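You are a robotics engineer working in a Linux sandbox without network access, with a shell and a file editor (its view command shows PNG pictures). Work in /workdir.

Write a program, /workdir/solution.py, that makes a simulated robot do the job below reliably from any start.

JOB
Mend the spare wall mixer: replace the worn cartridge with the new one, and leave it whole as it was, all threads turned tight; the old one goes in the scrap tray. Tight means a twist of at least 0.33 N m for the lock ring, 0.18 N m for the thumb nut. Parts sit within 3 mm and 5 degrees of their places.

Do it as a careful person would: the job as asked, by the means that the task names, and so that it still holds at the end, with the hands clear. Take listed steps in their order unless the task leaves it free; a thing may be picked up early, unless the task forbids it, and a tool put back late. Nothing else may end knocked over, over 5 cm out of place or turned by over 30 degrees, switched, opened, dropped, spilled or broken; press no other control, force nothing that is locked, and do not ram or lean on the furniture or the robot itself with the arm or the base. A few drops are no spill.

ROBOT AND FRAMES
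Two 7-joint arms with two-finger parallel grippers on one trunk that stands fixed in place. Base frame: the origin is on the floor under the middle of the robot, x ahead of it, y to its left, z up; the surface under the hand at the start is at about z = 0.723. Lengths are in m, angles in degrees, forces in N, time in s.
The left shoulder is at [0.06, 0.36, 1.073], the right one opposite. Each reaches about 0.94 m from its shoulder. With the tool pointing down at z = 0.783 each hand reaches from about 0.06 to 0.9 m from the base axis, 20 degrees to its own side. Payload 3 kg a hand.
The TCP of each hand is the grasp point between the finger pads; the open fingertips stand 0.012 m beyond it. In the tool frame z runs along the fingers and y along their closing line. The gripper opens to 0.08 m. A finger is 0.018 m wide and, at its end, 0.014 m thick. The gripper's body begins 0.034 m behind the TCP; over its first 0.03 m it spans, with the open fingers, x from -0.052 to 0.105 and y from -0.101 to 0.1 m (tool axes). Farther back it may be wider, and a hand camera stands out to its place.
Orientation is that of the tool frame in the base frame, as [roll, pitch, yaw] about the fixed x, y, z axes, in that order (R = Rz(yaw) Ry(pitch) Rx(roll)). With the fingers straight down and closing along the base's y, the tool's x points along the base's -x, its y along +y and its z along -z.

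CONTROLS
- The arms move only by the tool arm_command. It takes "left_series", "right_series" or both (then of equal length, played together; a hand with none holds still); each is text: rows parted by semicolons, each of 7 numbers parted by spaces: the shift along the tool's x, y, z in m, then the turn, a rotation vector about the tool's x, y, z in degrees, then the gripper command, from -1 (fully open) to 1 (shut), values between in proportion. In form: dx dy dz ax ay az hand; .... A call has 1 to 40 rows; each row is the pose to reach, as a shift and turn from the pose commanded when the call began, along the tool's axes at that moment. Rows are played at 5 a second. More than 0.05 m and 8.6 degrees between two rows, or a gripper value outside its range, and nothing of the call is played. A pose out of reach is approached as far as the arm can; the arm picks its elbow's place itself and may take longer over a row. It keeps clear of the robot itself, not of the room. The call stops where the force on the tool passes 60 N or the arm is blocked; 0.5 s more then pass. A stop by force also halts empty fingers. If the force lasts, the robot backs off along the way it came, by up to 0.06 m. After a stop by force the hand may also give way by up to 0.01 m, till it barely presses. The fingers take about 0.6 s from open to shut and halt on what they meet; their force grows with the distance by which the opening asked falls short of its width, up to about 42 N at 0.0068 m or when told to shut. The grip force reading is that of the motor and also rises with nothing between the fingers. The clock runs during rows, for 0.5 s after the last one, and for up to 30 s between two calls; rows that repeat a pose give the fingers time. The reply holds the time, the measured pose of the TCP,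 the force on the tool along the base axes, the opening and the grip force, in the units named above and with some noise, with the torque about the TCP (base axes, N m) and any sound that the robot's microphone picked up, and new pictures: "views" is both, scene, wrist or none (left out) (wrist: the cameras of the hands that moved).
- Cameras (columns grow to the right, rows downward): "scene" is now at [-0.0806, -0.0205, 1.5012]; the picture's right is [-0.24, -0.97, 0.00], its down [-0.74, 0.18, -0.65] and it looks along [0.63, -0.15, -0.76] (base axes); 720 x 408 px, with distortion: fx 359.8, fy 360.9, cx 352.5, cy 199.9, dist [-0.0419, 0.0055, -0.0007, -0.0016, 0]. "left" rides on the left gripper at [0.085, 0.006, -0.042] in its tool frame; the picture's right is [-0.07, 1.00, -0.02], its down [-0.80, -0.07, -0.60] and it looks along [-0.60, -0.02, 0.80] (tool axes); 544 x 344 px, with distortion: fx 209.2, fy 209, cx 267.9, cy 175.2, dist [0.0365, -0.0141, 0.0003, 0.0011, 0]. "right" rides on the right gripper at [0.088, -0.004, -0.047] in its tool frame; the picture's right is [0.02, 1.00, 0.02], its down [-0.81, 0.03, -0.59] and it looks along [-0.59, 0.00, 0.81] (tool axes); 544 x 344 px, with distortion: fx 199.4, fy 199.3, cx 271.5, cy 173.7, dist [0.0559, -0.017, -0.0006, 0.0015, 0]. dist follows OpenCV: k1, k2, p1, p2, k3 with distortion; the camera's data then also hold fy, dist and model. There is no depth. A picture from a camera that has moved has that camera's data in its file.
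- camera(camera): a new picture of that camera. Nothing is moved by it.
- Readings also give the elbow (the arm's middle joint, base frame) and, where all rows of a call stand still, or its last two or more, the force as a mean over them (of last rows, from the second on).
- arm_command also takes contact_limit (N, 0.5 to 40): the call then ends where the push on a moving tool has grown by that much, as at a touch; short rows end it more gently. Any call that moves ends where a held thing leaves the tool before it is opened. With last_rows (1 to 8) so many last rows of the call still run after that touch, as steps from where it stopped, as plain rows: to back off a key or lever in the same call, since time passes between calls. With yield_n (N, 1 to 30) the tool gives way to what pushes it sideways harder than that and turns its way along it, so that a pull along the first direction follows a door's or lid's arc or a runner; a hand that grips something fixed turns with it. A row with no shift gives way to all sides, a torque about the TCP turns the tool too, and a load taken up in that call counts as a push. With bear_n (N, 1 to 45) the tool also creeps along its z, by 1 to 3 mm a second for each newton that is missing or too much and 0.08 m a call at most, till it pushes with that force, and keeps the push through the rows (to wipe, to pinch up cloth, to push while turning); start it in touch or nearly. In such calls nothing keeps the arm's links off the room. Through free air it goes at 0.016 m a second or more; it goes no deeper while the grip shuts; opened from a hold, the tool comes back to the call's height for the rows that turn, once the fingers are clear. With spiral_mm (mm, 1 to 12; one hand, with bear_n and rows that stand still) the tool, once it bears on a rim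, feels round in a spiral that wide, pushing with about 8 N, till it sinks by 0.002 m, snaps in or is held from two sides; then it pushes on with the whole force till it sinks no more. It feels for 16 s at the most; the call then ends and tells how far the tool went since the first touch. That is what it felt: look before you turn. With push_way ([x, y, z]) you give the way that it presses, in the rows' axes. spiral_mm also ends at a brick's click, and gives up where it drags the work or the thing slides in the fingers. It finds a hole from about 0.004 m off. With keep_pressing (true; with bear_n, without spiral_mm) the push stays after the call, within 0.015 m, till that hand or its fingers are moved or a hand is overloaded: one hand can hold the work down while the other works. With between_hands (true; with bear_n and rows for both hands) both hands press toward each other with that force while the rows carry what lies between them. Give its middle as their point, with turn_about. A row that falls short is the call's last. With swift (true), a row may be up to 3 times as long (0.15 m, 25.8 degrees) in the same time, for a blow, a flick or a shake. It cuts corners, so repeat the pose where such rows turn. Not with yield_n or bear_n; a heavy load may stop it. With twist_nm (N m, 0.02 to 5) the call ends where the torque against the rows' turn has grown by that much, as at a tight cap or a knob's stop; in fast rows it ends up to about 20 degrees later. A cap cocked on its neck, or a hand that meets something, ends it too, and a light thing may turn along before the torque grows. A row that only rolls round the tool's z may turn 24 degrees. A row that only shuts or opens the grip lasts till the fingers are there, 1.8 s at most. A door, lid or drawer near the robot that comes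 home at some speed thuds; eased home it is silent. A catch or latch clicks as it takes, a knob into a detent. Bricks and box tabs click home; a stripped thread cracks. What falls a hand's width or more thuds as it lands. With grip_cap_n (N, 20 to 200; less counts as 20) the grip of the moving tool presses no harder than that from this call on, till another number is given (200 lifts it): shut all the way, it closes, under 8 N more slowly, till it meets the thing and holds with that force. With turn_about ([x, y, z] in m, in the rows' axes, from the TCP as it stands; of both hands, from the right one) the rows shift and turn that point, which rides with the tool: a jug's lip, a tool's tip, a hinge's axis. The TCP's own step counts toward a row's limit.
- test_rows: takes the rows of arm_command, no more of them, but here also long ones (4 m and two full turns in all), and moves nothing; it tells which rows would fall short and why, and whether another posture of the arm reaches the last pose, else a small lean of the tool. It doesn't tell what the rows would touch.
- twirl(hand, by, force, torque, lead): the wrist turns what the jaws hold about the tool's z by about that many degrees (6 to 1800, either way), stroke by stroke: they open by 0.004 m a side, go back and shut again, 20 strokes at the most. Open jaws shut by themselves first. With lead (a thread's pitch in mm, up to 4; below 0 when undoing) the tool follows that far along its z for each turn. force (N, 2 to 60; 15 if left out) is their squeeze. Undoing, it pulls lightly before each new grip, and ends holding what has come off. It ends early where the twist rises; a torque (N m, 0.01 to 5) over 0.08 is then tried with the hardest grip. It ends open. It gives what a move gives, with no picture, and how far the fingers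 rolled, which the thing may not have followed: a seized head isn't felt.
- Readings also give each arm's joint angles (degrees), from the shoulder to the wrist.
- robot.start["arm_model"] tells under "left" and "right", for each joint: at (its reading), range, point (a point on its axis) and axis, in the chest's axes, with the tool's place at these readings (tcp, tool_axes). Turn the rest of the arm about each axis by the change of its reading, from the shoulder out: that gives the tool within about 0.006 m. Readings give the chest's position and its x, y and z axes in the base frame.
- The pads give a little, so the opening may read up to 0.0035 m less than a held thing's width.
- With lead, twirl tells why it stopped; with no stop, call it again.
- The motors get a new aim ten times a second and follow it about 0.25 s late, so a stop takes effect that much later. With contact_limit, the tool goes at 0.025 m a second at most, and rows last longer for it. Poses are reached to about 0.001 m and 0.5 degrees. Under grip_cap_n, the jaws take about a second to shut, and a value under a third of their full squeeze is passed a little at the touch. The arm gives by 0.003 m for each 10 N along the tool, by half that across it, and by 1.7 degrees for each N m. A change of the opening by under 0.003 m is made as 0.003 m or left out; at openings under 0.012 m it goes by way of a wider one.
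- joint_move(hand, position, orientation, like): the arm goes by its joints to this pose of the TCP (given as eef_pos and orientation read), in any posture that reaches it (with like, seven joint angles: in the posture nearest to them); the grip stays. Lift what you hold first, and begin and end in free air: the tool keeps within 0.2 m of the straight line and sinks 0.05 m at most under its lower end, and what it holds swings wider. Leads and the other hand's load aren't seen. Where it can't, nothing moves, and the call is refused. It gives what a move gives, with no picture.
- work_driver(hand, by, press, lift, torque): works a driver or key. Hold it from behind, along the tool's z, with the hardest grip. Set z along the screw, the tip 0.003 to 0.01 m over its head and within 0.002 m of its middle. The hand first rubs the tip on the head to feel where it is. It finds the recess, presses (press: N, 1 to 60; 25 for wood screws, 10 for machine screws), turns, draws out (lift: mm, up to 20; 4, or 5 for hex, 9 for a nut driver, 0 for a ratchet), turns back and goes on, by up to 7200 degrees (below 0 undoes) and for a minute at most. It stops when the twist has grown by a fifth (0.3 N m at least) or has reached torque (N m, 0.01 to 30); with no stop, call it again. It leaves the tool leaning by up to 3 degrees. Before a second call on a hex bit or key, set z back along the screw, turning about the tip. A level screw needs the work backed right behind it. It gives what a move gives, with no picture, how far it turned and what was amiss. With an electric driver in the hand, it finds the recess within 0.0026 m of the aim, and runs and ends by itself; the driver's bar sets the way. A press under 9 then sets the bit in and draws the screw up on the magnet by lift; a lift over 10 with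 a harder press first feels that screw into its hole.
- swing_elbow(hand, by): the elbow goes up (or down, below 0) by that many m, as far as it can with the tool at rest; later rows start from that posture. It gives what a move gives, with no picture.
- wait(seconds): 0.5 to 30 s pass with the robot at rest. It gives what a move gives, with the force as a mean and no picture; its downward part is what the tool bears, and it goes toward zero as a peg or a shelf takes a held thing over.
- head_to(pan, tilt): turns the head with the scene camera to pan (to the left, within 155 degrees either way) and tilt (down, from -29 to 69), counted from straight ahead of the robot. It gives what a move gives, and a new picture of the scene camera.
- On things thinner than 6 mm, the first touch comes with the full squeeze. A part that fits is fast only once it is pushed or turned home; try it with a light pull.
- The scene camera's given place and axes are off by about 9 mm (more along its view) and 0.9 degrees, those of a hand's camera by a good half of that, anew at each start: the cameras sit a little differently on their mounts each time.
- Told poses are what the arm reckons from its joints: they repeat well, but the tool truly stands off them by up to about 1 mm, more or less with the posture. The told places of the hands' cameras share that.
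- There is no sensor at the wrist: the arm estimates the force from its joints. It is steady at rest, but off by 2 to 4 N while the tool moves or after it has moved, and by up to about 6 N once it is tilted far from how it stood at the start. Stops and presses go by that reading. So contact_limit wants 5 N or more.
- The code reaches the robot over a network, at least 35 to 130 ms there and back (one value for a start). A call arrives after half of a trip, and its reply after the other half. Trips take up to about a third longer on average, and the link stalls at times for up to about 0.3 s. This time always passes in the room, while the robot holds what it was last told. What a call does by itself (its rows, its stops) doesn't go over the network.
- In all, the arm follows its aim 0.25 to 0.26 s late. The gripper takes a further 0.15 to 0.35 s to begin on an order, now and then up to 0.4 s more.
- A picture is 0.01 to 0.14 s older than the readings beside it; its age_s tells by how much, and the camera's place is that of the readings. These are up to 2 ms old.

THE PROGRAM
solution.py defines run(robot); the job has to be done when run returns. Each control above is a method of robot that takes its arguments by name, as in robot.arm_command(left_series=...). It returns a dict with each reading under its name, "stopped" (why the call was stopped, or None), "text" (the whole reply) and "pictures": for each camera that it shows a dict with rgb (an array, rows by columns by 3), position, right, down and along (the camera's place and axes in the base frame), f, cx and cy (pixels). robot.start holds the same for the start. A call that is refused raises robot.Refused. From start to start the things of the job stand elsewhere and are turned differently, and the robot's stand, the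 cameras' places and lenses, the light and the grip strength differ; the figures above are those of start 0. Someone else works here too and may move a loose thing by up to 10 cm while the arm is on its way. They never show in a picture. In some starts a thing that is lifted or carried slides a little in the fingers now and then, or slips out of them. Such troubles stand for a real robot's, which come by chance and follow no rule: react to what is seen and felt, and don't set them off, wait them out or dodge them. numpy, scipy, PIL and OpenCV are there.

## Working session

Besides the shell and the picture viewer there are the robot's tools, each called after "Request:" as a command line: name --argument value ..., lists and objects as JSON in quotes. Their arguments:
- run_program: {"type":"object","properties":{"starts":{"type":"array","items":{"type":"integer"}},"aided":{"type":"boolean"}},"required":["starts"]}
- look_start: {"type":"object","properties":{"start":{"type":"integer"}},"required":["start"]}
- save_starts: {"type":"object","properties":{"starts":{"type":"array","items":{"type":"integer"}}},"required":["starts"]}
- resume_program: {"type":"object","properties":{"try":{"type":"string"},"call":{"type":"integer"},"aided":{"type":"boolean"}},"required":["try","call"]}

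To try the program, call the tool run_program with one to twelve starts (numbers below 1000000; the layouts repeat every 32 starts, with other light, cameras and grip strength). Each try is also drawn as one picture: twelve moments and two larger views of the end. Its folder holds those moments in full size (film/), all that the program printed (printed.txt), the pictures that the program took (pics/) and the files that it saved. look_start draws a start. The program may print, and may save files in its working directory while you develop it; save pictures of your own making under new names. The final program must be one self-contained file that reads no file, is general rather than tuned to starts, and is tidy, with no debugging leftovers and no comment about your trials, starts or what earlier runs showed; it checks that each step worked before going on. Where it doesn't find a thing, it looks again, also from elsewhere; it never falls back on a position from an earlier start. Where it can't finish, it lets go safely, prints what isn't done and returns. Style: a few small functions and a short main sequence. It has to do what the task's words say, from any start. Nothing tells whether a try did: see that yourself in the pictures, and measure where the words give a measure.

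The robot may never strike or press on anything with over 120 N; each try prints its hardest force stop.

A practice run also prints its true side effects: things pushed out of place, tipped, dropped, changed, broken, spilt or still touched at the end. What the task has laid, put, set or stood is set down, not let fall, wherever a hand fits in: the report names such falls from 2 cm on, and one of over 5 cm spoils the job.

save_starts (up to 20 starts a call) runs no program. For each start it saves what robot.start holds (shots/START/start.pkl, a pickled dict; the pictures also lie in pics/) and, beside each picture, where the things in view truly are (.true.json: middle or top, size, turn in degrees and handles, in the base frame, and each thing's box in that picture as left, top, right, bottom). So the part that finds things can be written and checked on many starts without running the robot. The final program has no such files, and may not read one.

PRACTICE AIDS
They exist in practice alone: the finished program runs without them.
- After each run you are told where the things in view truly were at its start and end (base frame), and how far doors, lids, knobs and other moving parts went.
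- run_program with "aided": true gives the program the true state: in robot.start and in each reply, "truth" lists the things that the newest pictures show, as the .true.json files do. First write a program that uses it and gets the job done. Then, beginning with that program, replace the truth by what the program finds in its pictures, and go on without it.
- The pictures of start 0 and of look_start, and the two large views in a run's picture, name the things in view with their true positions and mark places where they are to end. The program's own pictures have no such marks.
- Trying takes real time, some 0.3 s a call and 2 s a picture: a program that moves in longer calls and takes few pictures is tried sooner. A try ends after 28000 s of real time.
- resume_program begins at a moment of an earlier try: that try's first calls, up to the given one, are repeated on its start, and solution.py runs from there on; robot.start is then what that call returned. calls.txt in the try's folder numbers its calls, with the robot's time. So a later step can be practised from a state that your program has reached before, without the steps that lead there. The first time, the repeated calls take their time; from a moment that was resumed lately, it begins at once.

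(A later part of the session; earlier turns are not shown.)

View /workdir/dev/m1.png

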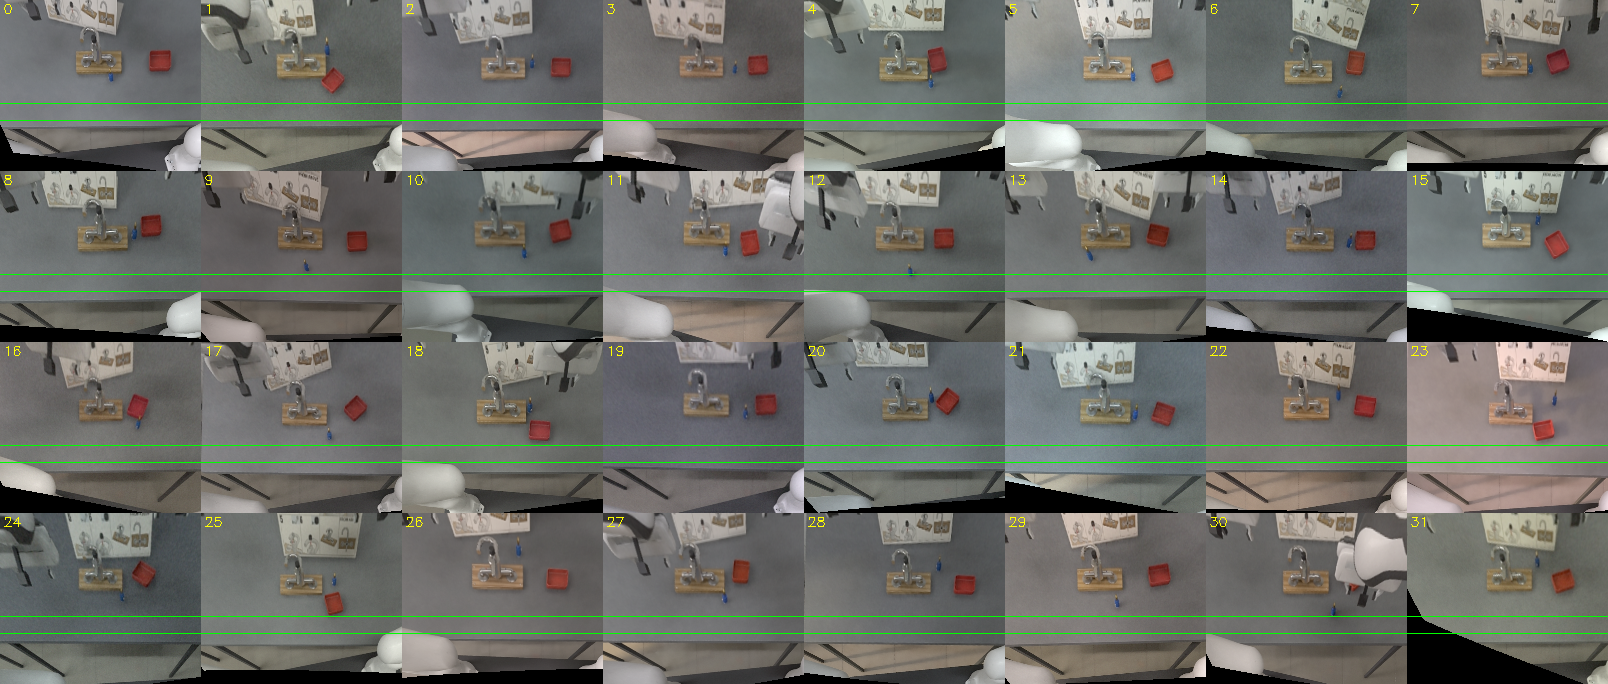

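```bash
cd /workdir && ls -la . src dev runs | head -100 && cat src/a_head.py && cat src/c_view.py
```

```text
.:
total 36
drwxr-xr-x  8 agent agent 4096 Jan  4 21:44 .
drwxr-xr-x 22 root  root  4096 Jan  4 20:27 ..
drwxr-xr-x  2 agent agent 4096 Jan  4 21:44 dev
drwxr-xr-x  2 agent agent 4096 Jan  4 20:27 pics
drwxr-xr-x 24 agent agent 4096 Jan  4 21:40 runs
drwxr-xr-x 34 agent agent 4096 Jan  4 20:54 shots
-rw-r--r--  1 agent agent 3737 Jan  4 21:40 solution.py
drwxr-xr-x  2 agent agent 4096 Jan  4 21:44 src
drwxr-xr-x  3 agent agent 4096 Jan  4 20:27 start0

dev:
total 6144
drwxr-xr-x 2 agent agent    4096 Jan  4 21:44 .
drwxr-xr-x 8 agent agent    4096 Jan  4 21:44 ..
-rw-r--r-- 1 agent agent    2698 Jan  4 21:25 base.py
-rw-r--r-- 1 agent agent     216 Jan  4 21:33 cal0.npy
-rw-r--r-- 1 agent agent    1569 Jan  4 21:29 coarse.py
-rw-r--r-- 1 agent agent     621 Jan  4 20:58 e1.py
-rw-r--r-- 1 agent agent    1039 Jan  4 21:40 e2.py
-rw-r--r-- 1 agent agent    1460 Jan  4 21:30 e3.py
-rw-r--r-- 1 agent agent   10818 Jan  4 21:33 lib0.py
-rw-r--r-- 1 agent agent 1534277 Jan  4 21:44 m1.png
-rw-r--r-- 1 agent agent 1874849 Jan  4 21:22 m2.png
-rw-r--r-- 1 agent agent 2053325 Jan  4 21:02 m3.png
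-rw-r--r-- 1 agent agent     495 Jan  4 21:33 models.py
-rw-r--r-- 1 agent agent     947 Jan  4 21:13 sheet.py
-rw-r--r-- 1 agent agent    2336 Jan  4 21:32 t1.py
-rw-r--r-- 1 agent agent     341 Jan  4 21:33 t2.py
-rw-r--r-- 1 agent agent     739 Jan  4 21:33 t3.py
-rw-r--r-- 1 agent agent    2563 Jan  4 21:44 t4.py
-rw-r--r-- 1 agent agent    1512 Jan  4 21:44 t5.py
-rw-r--r-- 1 agent agent    1494 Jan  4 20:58 tools.py
-rw-r--r-- 1 agent agent    4075 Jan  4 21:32 v0.py
-rw-r--r-- 1 agent agent    3550 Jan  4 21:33 v1.py
-rw-r--r-- 1 agent agent     991 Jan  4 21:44 viz.py
-rw-r--r-- 1 agent agent  731413 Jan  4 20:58 z.png

runs:
total 96
drwxr-xr-x 24 agent agent 4096 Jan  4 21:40 .
drwxr-xr-x  8 agent agent 4096 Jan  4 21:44 ..
drwxr-xr-x  4 agent agent 4096 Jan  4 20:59 003_start0
drwxr-xr-x  4 agent agent 4096 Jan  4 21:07 004_start0
drwxr-xr-x  4 agent agent 4096 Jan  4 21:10 005_start0
drwxr-xr-x  4 agent agent 4096 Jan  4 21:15 006_start0
drwxr-xr-x  4 agent agent 4096 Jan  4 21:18 007_start0
drwxr-xr-x  4 agent agent 4096 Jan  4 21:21 008_start0
drwxr-xr-x  4 agent agent 4096 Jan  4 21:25 009_start0
drwxr-xr-x  4 agent agent 4096 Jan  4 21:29 010_start0
drwxr-xr-x  4 agent agent 4096 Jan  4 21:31 011_start1
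drwxr-xr-x  4 agent agent 4096 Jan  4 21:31 011_start11
drwxr-xr-x  4 agent agent 4096 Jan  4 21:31 011_start13
drwxr-xr-x  4 agent agent 4096 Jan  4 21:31 011_start15
drwxr-xr-x  4 agent agent 4096 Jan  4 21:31 011_start18
drwxr-xr-x  4 agent agent 4096 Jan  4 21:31 011_start19
drwxr-xr-x  4 agent agent 4096 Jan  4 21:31 011_start23
drwxr-xr-x  4 agent agent 4096 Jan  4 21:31 011_start24
drwxr-xr-x  4 agent agent 4096 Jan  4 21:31 011_start3
drwxr-xr-x  4 agent agent 4096 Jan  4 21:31 011_start30
drwxr-xr-x  4 agent agent 4096 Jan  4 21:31 011_start7
drwxr-xr-x  4 agent agent 4096 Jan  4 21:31 011_start8
drwxr-xr-x  4 agent agent 4096 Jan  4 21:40 012_start0
drwxr-xr-x  4 agent agent 4096 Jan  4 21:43 013_start0

src:
total 24
drwxr-xr-x 2 agent agent 4096 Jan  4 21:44 .
drwxr-xr-x 8 agent agent 4096 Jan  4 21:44 ..
-rw-r--r-- 1 agent agent 4393 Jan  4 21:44 a_head.py
-rw-r--r-- 1 agent agent 5453 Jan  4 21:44 c_view.py
"""Mends the spare wall mixer: takes it apart, swaps the cartridge and builds it up again.

Poses are 4 x 4 matrices in the base frame. A part's frame has its origin under its axis, z along
the axis and -x toward its blade or key. The mixer's frame lies likewise on the table.
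"""
import itertools
from functools import cached_property

import cv2
import numpy as np
from numpy.linalg import inv, norm
from scipy import ndimage
from scipy.optimize import least_squares
from scipy.spatial import ConvexHull
from scipy.spatial.transform import Rotation

MM = 0.001
DOWN = np.diag([-1.0, 1.0, -1.0, 1.0])  # fingers down, the hand's camera on the -x side
SHOULDERS = {"left": np.array([0.06, 0.36, 1.073]), "right": np.array([0.06, -0.36, 1.073])}
ROUGH_TABLE = 0.723


class Trouble(Exception):
    """A step did not work."""


# ---------------------------------------------------------------- geometry

def pose(x=0.0, y=0.0, z=0.0, yaw=0.0, pitch=0.0, roll=0.0):
    """The pose, or array of poses, with this shift and these turns in degrees."""
    values = np.stack(np.broadcast_arrays(x, y, z, yaw, pitch, roll), -1)
    flat = values.reshape(-1, 6)
    result = np.tile(np.eye(4), (len(flat), 1, 1))
    result[:, :3, :3] = Rotation.from_euler("ZYX", flat[:, 3:], degrees=True).as_matrix()
    result[:, :3, 3] = flat[:, :3]
    return result.reshape(*values.shape[:-1], 4, 4)


def placed(frame, points):
    return np.asarray(points) @ frame[:3, :3].T + frame[:3, 3]


def bearing(vector):
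    return np.degrees(np.arctan2(vector[1], vector[0]))


def yaw_of(frame):
    return wrapped(bearing(frame[:, 1]) - 90)


def tilt_of(frame):
    return np.degrees(np.arccos(np.clip(frame[2, 2], -1, 1)))


def wrapped(angle, middle=0.0):
    return (angle - middle + 180) % 360 - 180 + middle


def apart(a, b):
    """The level distance between two poses."""
    return norm(a[:2, 3] - b[:2, 3])


def level_grid(centre, reach, step):
    ticks = np.arange(-round(reach / step), round(reach / step) + 1) * step
    x, y = np.meshgrid(ticks, ticks, indexing="ij")
    return np.dstack([x, y, 0 * x]) + centre


def lathe(*profile, sides=32):
    """The corners of a turned solid with these (radius, height) pairs."""
    angle = (np.arange(sides) + 0.5) * 2 * np.pi / sides
    return np.concatenate([np.c_[r * np.cos(angle), r * np.sin(angle), 0 * angle + z] for r, z in profile])


def bar(*sections):
    """The corners of a bar along x with these (x, half width, bottom, top) sections."""
    return np.array([[x, side * half, z] for x, half, *heights in sections for z in heights for side in (-1, 1)])


class Shape:
    """Short edge pieces of some convex solids and of the rims of their holes, all given in mm."""

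    def __init__(self, solids, rims, scale):
        self.hulls = [ConvexHull(corners * scale * MM) for corners in solids]
        edges = []
        for hull in self.hulls:
            for (face, k), other in np.ndenumerate(hull.neighbors):
                n0, n1 = hull.equations[[face, other], :3]
                if face < other and n0 @ n1 < 0.999:
                    edges.append((*hull.points[np.delete(hull.simplices[face], k)], n0, n1, n0 @ n1 < 0.87))
        for rim in rims:
            normal, rim = [0, 0, 1 if rim[0, 2] else -1], rim * scale * MM
            edges += [(a, b, normal, normal, True) for a, b in zip(rim, np.roll(rim, 1, 0))]
        pieces = []
        for a, b, *faces in edges:
            count = 1 if norm(b - a) < 6 * MM else int(norm(b - a) / (3 * MM)) + 1
            pieces += [(a + (b - a) * (k + 0.5) / count, (b - a) / count, *faces) for k in range(count)]
        self.points, self.spans, *self.normals, self.sharp = map(np.array, zip(*pieces))

    def outline(self, eyes):
        """Which pieces show as an edge from each of these places."""
        front0, front1 = (eyes @ n.T > (n * self.points).sum(1) for n in self.normals)
        return (front0 != front1) | (front0 & self.sharp)

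    def hides(self, points, eye):
        hidden = np.zeros(len(points), bool)
        for hull in self.hulls:
            normals, offsets = hull.equations[:, :3].T, hull.equations[:, 3] + 0.3 * MM
            rate = (eye - points) @ normals + 1e-12
            crossing = -(points @ normals + offsets) / rate
            hidden |= np.where(rate < 0, crossing, 0).max(1) < np.where(rate > 0, crossing, 1).min(1)
        return hidden


# ---------------------------------------------------------------- pictures

class View:
    """A picture with its camera. `mount` corrects the camera's told place and axes."""

    def __init__(self, picture, mount=np.zeros(6), fingers=()):
        self.picture, self.fingers = picture, fingers
        self.rgb = np.asarray(picture["rgb"], np.float32)
        self.lens = np.array([[picture["f"], 0, picture["cx"]],
                              [0, picture.get("fy", picture["f"]), picture["cy"]], [0, 0, 1]])
        self.distortion = np.array(picture.get("dist", np.zeros(5)), float)
        logs = np.log(cv2.GaussianBlur(self.rgb, (0, 0), 0.7) + 6)
        layers = [logs[..., 0] - logs[..., 1], logs[..., 2] - logs[..., 1], logs[..., 1]]
        self.red, self.blue, self.light = (layer - np.median(layer) for layer in layers)
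        self.fields = {}
        self.remount(mount)

    def remount(self, mount):
        told = np.array([self.picture[name] for name in ("right", "down", "along")], float)
        self.eye = self.picture["position"] + mount[:3] @ told
        self.axes = Rotation.from_rotvec(mount[3:]).as_matrix() @ told

    def pixels(self, points):
        local = (points - self.eye) @ self.axes.T
        x, y = (local[..., k] / np.maximum(local[..., 2], MM) for k in (0, 1))
        k1, k2, p1, p2, k3 = self.distortion
        rr = np.minimum(x * x + y * y, 4)
        gain = 1 + rr * (k1 + rr * (k2 + rr * k3))
        bent = [x * gain + 2 * p1 * x * y + p2 * (rr + 2 * x * x),
                y * gain + 2 * p2 * x * y + p1 * (rr + 2 * y * y)]
        return np.stack(bent, -1) * self.lens.diagonal()[:2] + self.lens[:2, 2]

    def sample(self, layer, points, outside=np.nan):
        """The values of a picture layer where these points show."""
        rows_columns = np.moveaxis(self.pixels(points), -1, 0)[::-1]
        return ndimage.map_coordinates(np.where(self.free, layer, outside), rows_columns, float, 1, cval=outside)

    @cached_property
    def free(self):
        """Where the hand's own fingers are not in the way."""
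        mask = np.ones(self.rgb.shape[:2], np.uint8)
        for corners in self.fingers:
            cv2.fillConvexPoly(mask, cv2.convexHull(self.pixels(corners).round().astype(np.int32)), 0)
        return mask > 0

    @cached_property
    def ridges(self):
        """Thin edges at twice the picture's size, as the cosine and sine of twice their direction."""
        image = cv2.resize(np.sqrt(self.rgb + 10), None, fx=2, fy=2, interpolation=cv2.INTER_CUBIC)
        dy, dx = np.gradient(cv2.GaussianBlur(image, (0, 0), 1.4), axis=(0, 1))
        doubled = ((dx + 1j * dy) ** 2).sum(2)
        slope, angle = np.sqrt(abs(doubled)), np.angle(doubled) / 2
        grid, across = np.indices(slope.shape), np.array([np.sin(angle), np.cos(angle)])
        beside = np.maximum(*(ndimage.map_coordinates(slope, grid + k * across, order=1) for k in (-1, 1)))
        edges = -doubled * (slope > beside) / (slope ** 2 + (4 * np.median(slope)) ** 2 + 1e-6)
        return np.dstack([edges.real, edges.imag]).astype(np.float32)

    def edge_match(self, starts, ends, blur):
        """For short lines in space: their lengths in the picture, and how well an edge runs along each."""
        if blur not in self.fields:
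            self.fields[blur] = cv2.GaussianBlur(self.ridges, (0, 0), 2 * blur) * 5 * blur
        a, b = self.pixels(starts), self.pixels(ends)
        at, line = (a + b).T[::-1], (b - a) @ [1, 1j] + 1e-9
        cos, sin = (ndimage.map_coordinates(self.fields[blur][..., k], at + 0.5, order=1) for k in (0, 1))
        free = ndimage.map_coordinates(self.free, at / 2, order=0)
        return abs(line), np.where(free, ((cos + 1j * sin) * line.conj() / line).real, np.nan)


def outline_score(views, shape, poses, blur, shown=None):
    """For each pose, the share of the shape's outline that lies on edges in the pictures."""
    total, length = np.zeros(len(poses)), np.full(len(poses), 1e-6)
    turns, shifts = poses[:, :3, :3], poses[:, :3, 3]
    for k, view in enumerate(views):
        outline = shape.outline(np.einsum("nij,ni->nj", turns, view.eye - shifts))
        which, piece = np.nonzero(outline if shown is None else outline & shown[k])
        middles = np.einsum("nij,nj->ni", turns[which], shape.points[piece]) + shifts[which]
        halves = np.einsum("nij,nj->ni", turns[which], shape.spans[piece]) / 2
        size, match = view.edge_match(middles - halves, middles + halves, blur)
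        total += np.bincount(which, size * np.nan_to_num(match), len(poses))
        length += np.bincount(which, size * np.where(np.isnan(match), 0.3, 1), len(poses))
    return total / length


def fit_outline(views, shape, guess, spread):
    """The best pose near the guess, and its score. `spread` is the doubt in each argument of pose()."""
    random = np.random.default_rng(0)
    best, scatter = np.zeros(6), np.diag(np.square(spread))
    for blur in (2, 2, 1.2, 1.2, 1.2, 0.7, 0.7, 0.7, 0.7):
        into_part = inv(guess @ pose(*best))
        shown = [~shape.hides(shape.points, placed(into_part, view.eye)) for view in views]
        trials = np.vstack([best, random.multivariate_normal(best, scatter, 300)])
        scores = outline_score(views, shape, guess @ pose(*trials.T), blur, shown)
        leaders = trials[np.argsort(-scores)[:30]]
        best, scatter = leaders[0], 1.5 * np.cov(leaders.T)
    return guess @ pose(*best), scores.max()
```

```bash
cd /workdir && cat dev/base.py && cat dev/v0.py && cat dev/v1.py && cat dev/tools.py && cat dev/viz.py && cat dev/sheet.py && cat dev/coarse.py
```

```text
import numpy as np, cv2, pickle
from scipy.spatial.transform import Rotation as Rot

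def rpy(o):
    return Rot.from_euler('xyz', o, degrees=True).as_matrix()

def down(yaw=0., pitch=0.):
    """fingers down; yaw about z; pitch>0 leans fingers forward (away from the camera side)"""
    return Rot.from_euler('z', yaw, degrees=True).as_matrix() @ Rot.from_euler('y', -pitch, degrees=True).as_matrix() @ np.diag([-1., 1, -1])

class Arm:
    def __init__(s, robot, name):
        s.robot, s.name = robot, name
        s.grip = -1.
        s.take(robot.start)
        if s.opening < 0.078: s.grip = 1.
    def take(s, r):
        s.r = r
        n = s.name
        if n + '_eef_pos' in r:
            s.p = np.array(r[n + '_eef_pos']); s.R = rpy(r[n + '_orientation'])
            s.F = np.array(r[n + '_wrist_force']); s.T = np.array(r[n + '_ft_torque'])
            s.opening = r[n + '_opening']; s.q = r[n + '_joint angles']
        return r
    def rows(s, rows, **kw):
        txt = '; '.join(' '.join(f'{v:.5f}' for v in row) for row in rows)
        return s.take(s.robot.arm_command(**{s.name + '_series': txt}, **kw))
    def go(s, p=None, R=None, grip=None, step=0.04, astep=8., hold=0, **kw):
        p = s.p if p is None else np.array(p, float)
        R = s.R if R is None else R
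        if grip is not None: s.grip = grip
        d = s.R.T @ (p - s.p)
        a = Rot.from_matrix(s.R.T @ R).as_rotvec(degrees=True)
        n = int(max(1, np.ceil(np.linalg.norm(d) / step), np.ceil(np.linalg.norm(a) / astep)))
        rows = [[*(d * k / n), *(a * k / n), s.grip] for k in range(1, n + 1)]
        rows += [rows[-1]] * hold
        return s.rows(rows, **kw)
    def jaws(s, w, **kw):
        s.grip = 1 - 2 * w / 0.08
        return s.rows([[0] * 6 + [s.grip]], **kw)
    def show(s, tag=''):
        print(tag, s.name, 't', s.r.get('time'), 'p', s.p, 'o', s.r[s.name + '_orientation'], 'F', s.F, 'T', s.T, 'open', s.opening, 'gf', s.r[s.name + '_grasp_force'], 'stop', (s.r['stopped'] or '').replace('stopped in ','').replace(' (left hand)','')[:50])
    def pic(s):
        return s.robot.camera(camera=s.name)['pictures'][s.name]

np.set_printoptions(precision=4, suppress=True, linewidth=200)
KNOWN = ('time','left_','right_','chest','head pan','left joints','right joints')
def extra(r):
    t = [l for l in r['text'].split('\n') if not l.startswith(KNOWN)]
    if t: print('   >>', ' | '.join(t))
def truth(r, names=None):
    out = {}
    for t in r.get('truth') or []:
        out[t['name']] = t
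        if names and any(n in t['name'] for n in names):
            print('   T', t['name'], t.get('centre'), t['size'], t['yaw'], t.get('tilt'), t.get('foot_top_z'))
    return out
class View:
    def __init__(self, pic, fix=np.zeros(6)):
        self.pic = pic
        self.K = np.array([[pic['f'], 0, pic['cx']], [0, pic.get('fy', pic['f']), pic['cy']], [0, 0, 1.]])
        self.dist = np.array(pic.get('dist', np.zeros(5)), float)
        self.log = np.log(cv2.GaussianBlur(np.asarray(pic['rgb'], np.float32), (0, 0), 0.7) + 6)
        tint = self.log[..., ::2] - self.log[..., 1:2]
        self.red, self.blue = np.moveaxis(tint - np.median(tint, (0, 1)), 2, 0)
        self.mount(fix)
    def mount(self, fix):
        axes = np.array([self.pic['right'], self.pic['down'], self.pic['along']], float)
        self.at = np.array(self.pic['position'], float) + fix[:3] @ axes
        self.axes = Rot.from_rotvec(fix[3:]).as_matrix() @ axes
        return self
    def pixels(self, points):
        q = (np.asarray(points) - self.at) @ self.axes.T
        z = np.maximum(q[..., 2], 1e-3)
        x, y = q[..., 0] / z, q[..., 1] / z
        k1, k2, p1, p2, k3 = self.dist
        r = np.minimum(x * x + y * y, 4)
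        g = 1 + r * (k1 + r * (k2 + r * k3))
        u = x * g + 2 * p1 * x * y + p2 * (r + 2 * x * x)
        v = y * g + p1 * (r + 2 * y * y) + 2 * p2 * x * y
        return np.stack([u * self.K[0, 0] + self.K[0, 2], v * self.K[1, 1] + self.K[1, 2]], -1)
    def rays(self, uv):
        n = cv2.undistortPoints(np.array(uv, float).reshape(-1, 1, 2), self.K, self.dist).reshape(-1, 2)
        return np.c_[n, np.ones(len(n))] @ self.axes
    def on_level(self, uv, z):
        d = self.rays(uv)
        return self.at + d * ((z - self.at[2]) / d[:, 2:])
    def lookup(self, image, points, outside=np.nan):
        uv = self.pixels(points).astype(np.float32)
        return cv2.remap(image.astype(np.float32), uv, None, cv2.INTER_LINEAR, borderValue=(outside,) * 3)
    def wood(self):
        return (self.red - self.blue > 0.3) & (self.red > 0.08) & (self.red < 0.5)

def turn(yaw):
    return Rot.from_euler('z', yaw, degrees=True).as_matrix()

def level_grid(x, y, z, step):
    gx, gy = np.meshgrid(np.arange(*x, step), np.arange(*y, step), indexing='ij')
    return np.dstack([gx, gy, np.full_like(gx, z)])

def spot_board(views, z=0.737):
    step = 0.005
    grid = level_grid((0.3, 1.0), (-0.6, 0.7), z, step)
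    seen = np.array([v.lookup(v.wood(), grid) for v in views])
    wood = np.nansum(seen, 0) / np.maximum(np.isfinite(seen).sum(0), 1)
    best = (0, None, None)
    for yaw in range(-60, 61, 3):
        local = np.abs(level_grid((-.18, .181), (-.18, .181), 0, step) @ turn(yaw))
        margin = np.maximum(local[..., 0] - .06, local[..., 1] - .136)
        inner, outer = (margin > -.025) & (margin < 0), (margin > .005) & (margin < .03)
        score = cv2.filter2D(wood, -1, inner / inner.sum() - outer / outer.sum(), borderType=cv2.BORDER_CONSTANT)
        k = np.unravel_index(score.argmax(), score.shape)
        if score[k] > best[0]:
            best = (score[k], grid[k], yaw)
    return best

def find_mark(view, point, kind, reach):
    step = 0.0005
    span = (-reach - .008, reach + .0081)
    grid = level_grid(span, span, 0, step) + point
    patch = view.lookup(view.red if kind == 'red' else view.blue - view.red, grid)
    near = np.linalg.norm(grid - point, axis=2) < reach
    if not np.isfinite(patch).all():
        return None
    spot = cv2.morphologyEx(cv2.GaussianBlur(patch, (0, 0), 1), cv2.MORPH_TOPHAT, cv2.getStructuringElement(cv2.MORPH_ELLIPSE, (25, 25)))
    peak = np.unravel_index((cv2.GaussianBlur(spot, (0, 0), 3) * near).argmax(), spot.shape)
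    labels = ndi.label(spot > 0.4 * spot[peak])[0]
    blob = labels == labels[peak]
    if spot[peak] < 0.2 or blob.sum() < 30:
        return None
    width = 4 * np.sqrt(np.linalg.eigvalsh(np.cov(grid[blob][:, :2].T)))
    if width[1] > 0.012 or width[1] > 1.5 * width[0]:
        return None
    weight = np.clip(spot[blob] / spot[peak] - 0.4, 0, 0.3)
    DBG.append((kind, spot[peak], *width))
    return view.pixels(weight @ grid[blob] / weight.sum())
DBG=[]
from scipy import ndimage as ndi
from scipy.optimize import least_squares
from scipy.spatial import ConvexHull
from scipy.optimize import minimize
MM = 0.001
MARKS = MM*np.array([[0,45.9,55],[0,-46.8,55],[47.4,116,16.7],[47.4,-116,16.7],[-38.1,116,16.7],[-38.1,-116,16.7]])
KINDS = ['red','blue']+['screw']*4
def fit_mixer(views, mixer, fix=np.zeros(6)):
    x=np.r_[fix,mixer]
    def marks(x):
        for v in views: v.mount(x[:6])
        return x[6:9]+x[10]*MARKS@turn(np.degrees(x[9])).T
    for reach in (.016,.005,.004):
        P=marks(x)
        obs=[(v,k,find_mark(v,P[k],KINDS[k],reach)) for v in views for k in range(6)]
        obs=[o for o in obs if o[2] is not None]
        def res(x):
            P=marks(x)
            return np.concatenate([v.pixels(P[k])-uv for v,k,uv in obs]+[x[:6]*20])
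        r=least_squares(res,x,loss='soft_l1' if reach>.01 else 'cauchy',f_scale=.5,x_scale=1e-3); x=r.x
    return x,len(obs),np.median(np.abs(r.fun))

def lathe(*profile, sides=32):
    a = (np.arange(sides) + 0.5) * 2 * np.pi / sides
    return np.concatenate([np.c_[r * np.cos(a), r * np.sin(a), np.full(sides, z)] for r, z in profile])
def block(*sections):
    return np.array([[x, side * w, z] for x, w, *zs in sections for z in zs for side in (-1, 1)], float)

class Shape:
    def __init__(self, solids, holes, scale):
        edges, self.hulls = [], []
        for corners in solids:
            hull = ConvexHull(corners * scale * MM)
            self.hulls.append(hull)
            for i, k in np.ndindex(hull.neighbors.shape):
                j = hull.neighbors[i, k]
                n = hull.equations[[i, j], :3]
                if i < j and n[0] @ n[1] < 0.999:
                    edges.append((*hull.points[np.delete(hull.simplices[i], k)], *n, n[0] @ n[1] < 0.87))
        for rim, up in holes:
            rim = rim * scale * MM
            edges += [(a, b, [0, 0, up], [0, 0, up], True) for a, b in zip(rim, np.roll(rim, 1, 0))]
        rows = []
        for a, b, n0, n1, sharp in edges:
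            n = int(np.linalg.norm(b - a) / (3 * MM) + 1) if not sharp or np.linalg.norm(b-a)>6*MM else 1
            rows += [(a + (b - a) * (k + 0.5) / n, (b - a) / n, n0, n1, sharp) for k in range(n)]
        self.points, self.spans, self.n0, self.n1, self.sharp = map(np.array, zip(*rows))
    def outline(self, eye):
        front0, front1 = (eye @ n.T > (n * self.points).sum(1) for n in (self.n0, self.n1))
        return (front0 != front1) | (front0 & self.sharp)
    def hides(self, points, eye, margin=-0.3 * MM):
        hidden = np.zeros(len(points), bool)
        for hull in self.hulls:
            out = points @ hull.equations[:, :3].T + hull.equations[:, 3] - margin
            rate = (eye - points) @ hull.equations[:, :3].T + 1e-12
            cross = -out / rate
            hidden |= np.where(rate < 0, cross, 0).max(1).clip(0) < np.where(rate > 0, cross, 1).min(1)
        return hidden
def draw(v, sh, p, R, z=6, pad=12, col=(0,255,0), size=None):
    eye=(v.at-p)@R; m=sh.outline(eye)&~sh.hides(sh.points,eye)
    uv=v.pixels(sh.points[m]@R.T+p); d=v.pixels((sh.points[m]+sh.spans[m]*.15)@R.T+p)-uv
    c=(uv.max(0)+uv.min(0))/2
    if size is None: size=420
    z=min(z,size/((uv.max(0)-uv.min(0)).max()+2*pad))
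    A=np.array([[-z,0,size/2+z*c[0]],[0,-z,size/2+z*c[1]]])
    im=cv2.warpAffine(v.pic['rgb'],A,(size,size),flags=cv2.INTER_CUBIC); im=(255*(im/255)**.65).astype(np.uint8)
    for a,b in zip((uv-d)@A[:,:2].T+A[:,2],(uv+d)@A[:,:2].T+A[:,2]):
        cv2.line(im,tuple((a*16).astype(int).tolist()),tuple((b*16).astype(int).tolist()),col,1,cv2.LINE_AA,4)
    return im
import numpy as np, cv2, json, pickle, glob
def load(png):
    c = json.load(open(png[:-4] + '.json'))
    c = {k: (np.array(v, float) if isinstance(v, list) else v) for k, v in c.items()}
    c['rgb'] = cv2.imread(png)[:, :, ::-1].copy()
    return c
def K(c): return np.array([[c['f'], 0, c['cx']], [0, c['fy'], c['cy']], [0, 0, 1.]])
def axes(c): return np.array([c['right'], c['down'], c['along']])
def ray(c, uv):
    n = cv2.undistortPoints(np.array(uv, float).reshape(-1, 1, 2), K(c), c['dist']).reshape(-1, 2)
    return np.c_[n, np.ones(len(n))] @ axes(c)
def proj(c, P):
    q = (np.atleast_2d(P) - c['position']) @ axes(c).T
    return cv2.projectPoints(q, np.zeros(3), np.zeros(3), K(c), c['dist'])[0].reshape(-1, 2)
def onz(c, uv, z):
    d = ray(c, uv); return c['position'] + d * ((z - c['position'][2]) / d[:, 2])[:, None]
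def tri(obs):
    A = np.zeros((3, 3)); b = np.zeros(3)
    for c, uv in obs:
        d = ray(c, uv)[0]; d /= np.linalg.norm(d); M = np.eye(3) - np.outer(d, d); A += M; b += M @ c['position']
    return np.linalg.solve(A, b)
def montage(ims, cols, out=None):
    h = max(i.shape[0] for i in ims); w = max(i.shape[1] for i in ims)
    rows = (len(ims) + cols - 1) // cols
    M = np.zeros((rows * h, cols * w, 3), np.uint8)
    for k, i in enumerate(ims):
        if i.ndim == 2: i = np.dstack([i] * 3)
        M[k // cols * h:k // cols * h + i.shape[0], k % cols * w:k % cols * w + i.shape[1]] = i
    if out: cv2.imwrite(out, M[:, :, ::-1])
    return M
import numpy as np, cv2
from numpy.linalg import inv
def placed(frame, points): return np.asarray(points) @ frame[:3, :3].T + frame[:3, 3]
def draw(v, sh, T, z=6, pad=12, col=(0,255,0), size=400, text=''):
    eye=placed(inv(T),v.eye); m=sh.outline(eye)&~sh.hides(sh.points,eye)
    uv=v.pixels(placed(T,sh.points[m])); d=v.pixels(placed(T,sh.points[m]+sh.spans[m]*.15))-uv
    h,w=v.rgb.shape[:2]; q=np.clip(uv,0,[w,h])
    c=(q.max(0)+q.min(0))/2
    z=min(z,size/((q.max(0)-q.min(0)).max()+2*pad))
    A=np.array([[-z,0,size/2+z*c[0]],[0,-z,size/2+z*c[1]]])
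    rgb=v.rgb.copy(); rgb[~v.free]*=[1,.8,.8]
    im=cv2.warpAffine(rgb,A,(size,size),flags=cv2.INTER_CUBIC).clip(0,255); im=(255*(im/255)**.65).astype(np.uint8)
    for a,b in zip((uv-d)@A[:,:2].T+A[:,2],(uv+d)@A[:,:2].T+A[:,2]):
        if abs(a).max()<5000: cv2.line(im,tuple((a*16).astype(int).tolist()),tuple((b*16).astype(int).tolist()),col,1,cv2.LINE_AA,4)
    cv2.putText(im,text,(3,13),0,.45,(255,255,0),1)
    return im
import sys
from tools import *
# usage: sheet.py run first last [cols] [scale] [crop x0 y0 x1 y1]
run=glob.glob(f'/workdir/runs/{sys.argv[1]}*')[0]
fs=sorted(f for f in glob.glob(run+'/pics/*.png') if 'scene' not in f)
sel=sys.argv[2]
if ',' in sel or ':' not in sel: idx=[int(x) for x in sel.split(',') if x]
else: idx=list(range(len(fs)))[slice(*[int(x) if x else None for x in sel.split(':')])]
cols=int(sys.argv[3]) if len(sys.argv)>3 else 3
sc=float(sys.argv[4]) if len(sys.argv)>4 else 1
ims=[]
for k in idx:
    f=fs[k]
    im=cv2.imread(f)[::-1,::-1,::-1]
    if len(sys.argv)>5:
        x0,y0,x1,y1=map(int,sys.argv[5:9]); im=im[y0:y1,x0:x1]
    im=cv2.resize(im,None,fx=sc,fy=sc,interpolation=cv2.INTER_CUBIC if sc>=1 else cv2.INTER_AREA)
    im=(255*(im/255.)**0.75).astype(np.uint8)
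    cv2.putText(im,f'{k}:'+f.split('/')[-1][:-4],(3,14),0,0.5,(255,255,0),1)
    ims.append(im)
print(len(fs)); montage(ims,cols,'/workdir/dev/m1.png')
from tools import *
from scipy import ndimage as ndi
def tint(rgb, blur=0.8):
    g = np.log(cv2.GaussianBlur(rgb.astype(np.float32),(0,0),blur)+6)
    t = np.dstack([g[...,0]-g[...,1], g[...,2]-g[...,1]])
    return t-np.median(t.reshape(-1,2),0)
def true(s):
    d={}
    for c in ['scene','left','right']:
        for t in json.load(open(f'../shots/{s}/pics/000_{c}.true.json'))['things']: d[t['name']]=t
    return d
if __name__=='__main__':
  np.set_printoptions(precision=2,suppress=True,linewidth=200)
  rows=[]
  for s in range(32):
    st=pickle.load(open(f'../shots/{s}/start.pkl','rb')); T=true(s)
    tz=T['new cartridge']['foot_top_z'][0]; y=np.radians(T['cover sleeve']['yaw']+90); ax=np.array(T['cover sleeve']['centre'])
    for h,c in st['pictures'].items():
        t=tint(c['rgb'])
        P=[[ax[0]-0.04*np.cos(y)+k*np.sin(y),ax[1]-0.04*np.sin(y)-k*np.cos(y),tz+0.016] for k in np.linspace(-.1,.1,15)]
        uv=proj(c,P).round().astype(int); ok=(uv>=0).all(1)&(uv[:,0]<t.shape[1])&(uv[:,1]<t.shape[0])
        w=np.median(t[uv[ok,1],uv[ok,0]],0) if ok.sum()>8 else [np.nan]*2
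        u,v=proj(c,T['scrap']['top'])[0].astype(int)
        r=t[v,u] if 0<=u<t.shape[1] and 0<=v<t.shape[0] else [np.nan]*2
        u,v=proj(c,np.array(T['new cartridge']['centre'])-[0,0,.015])[0].astype(int)
        if 8<=u<t.shape[1]-8 and 8<=v<t.shape[0]-8:
            p=t[v-8:v+8,u-8:u+8].reshape(-1,2); b=p[np.argsort(p[:,0]-p[:,1])[15]]
        else: b=[np.nan]*2
        rows.append([*w,*r,*b])
  print(np.nanpercentile(rows,[0,5,10,25,50,75,90,95,100],axis=0))
```

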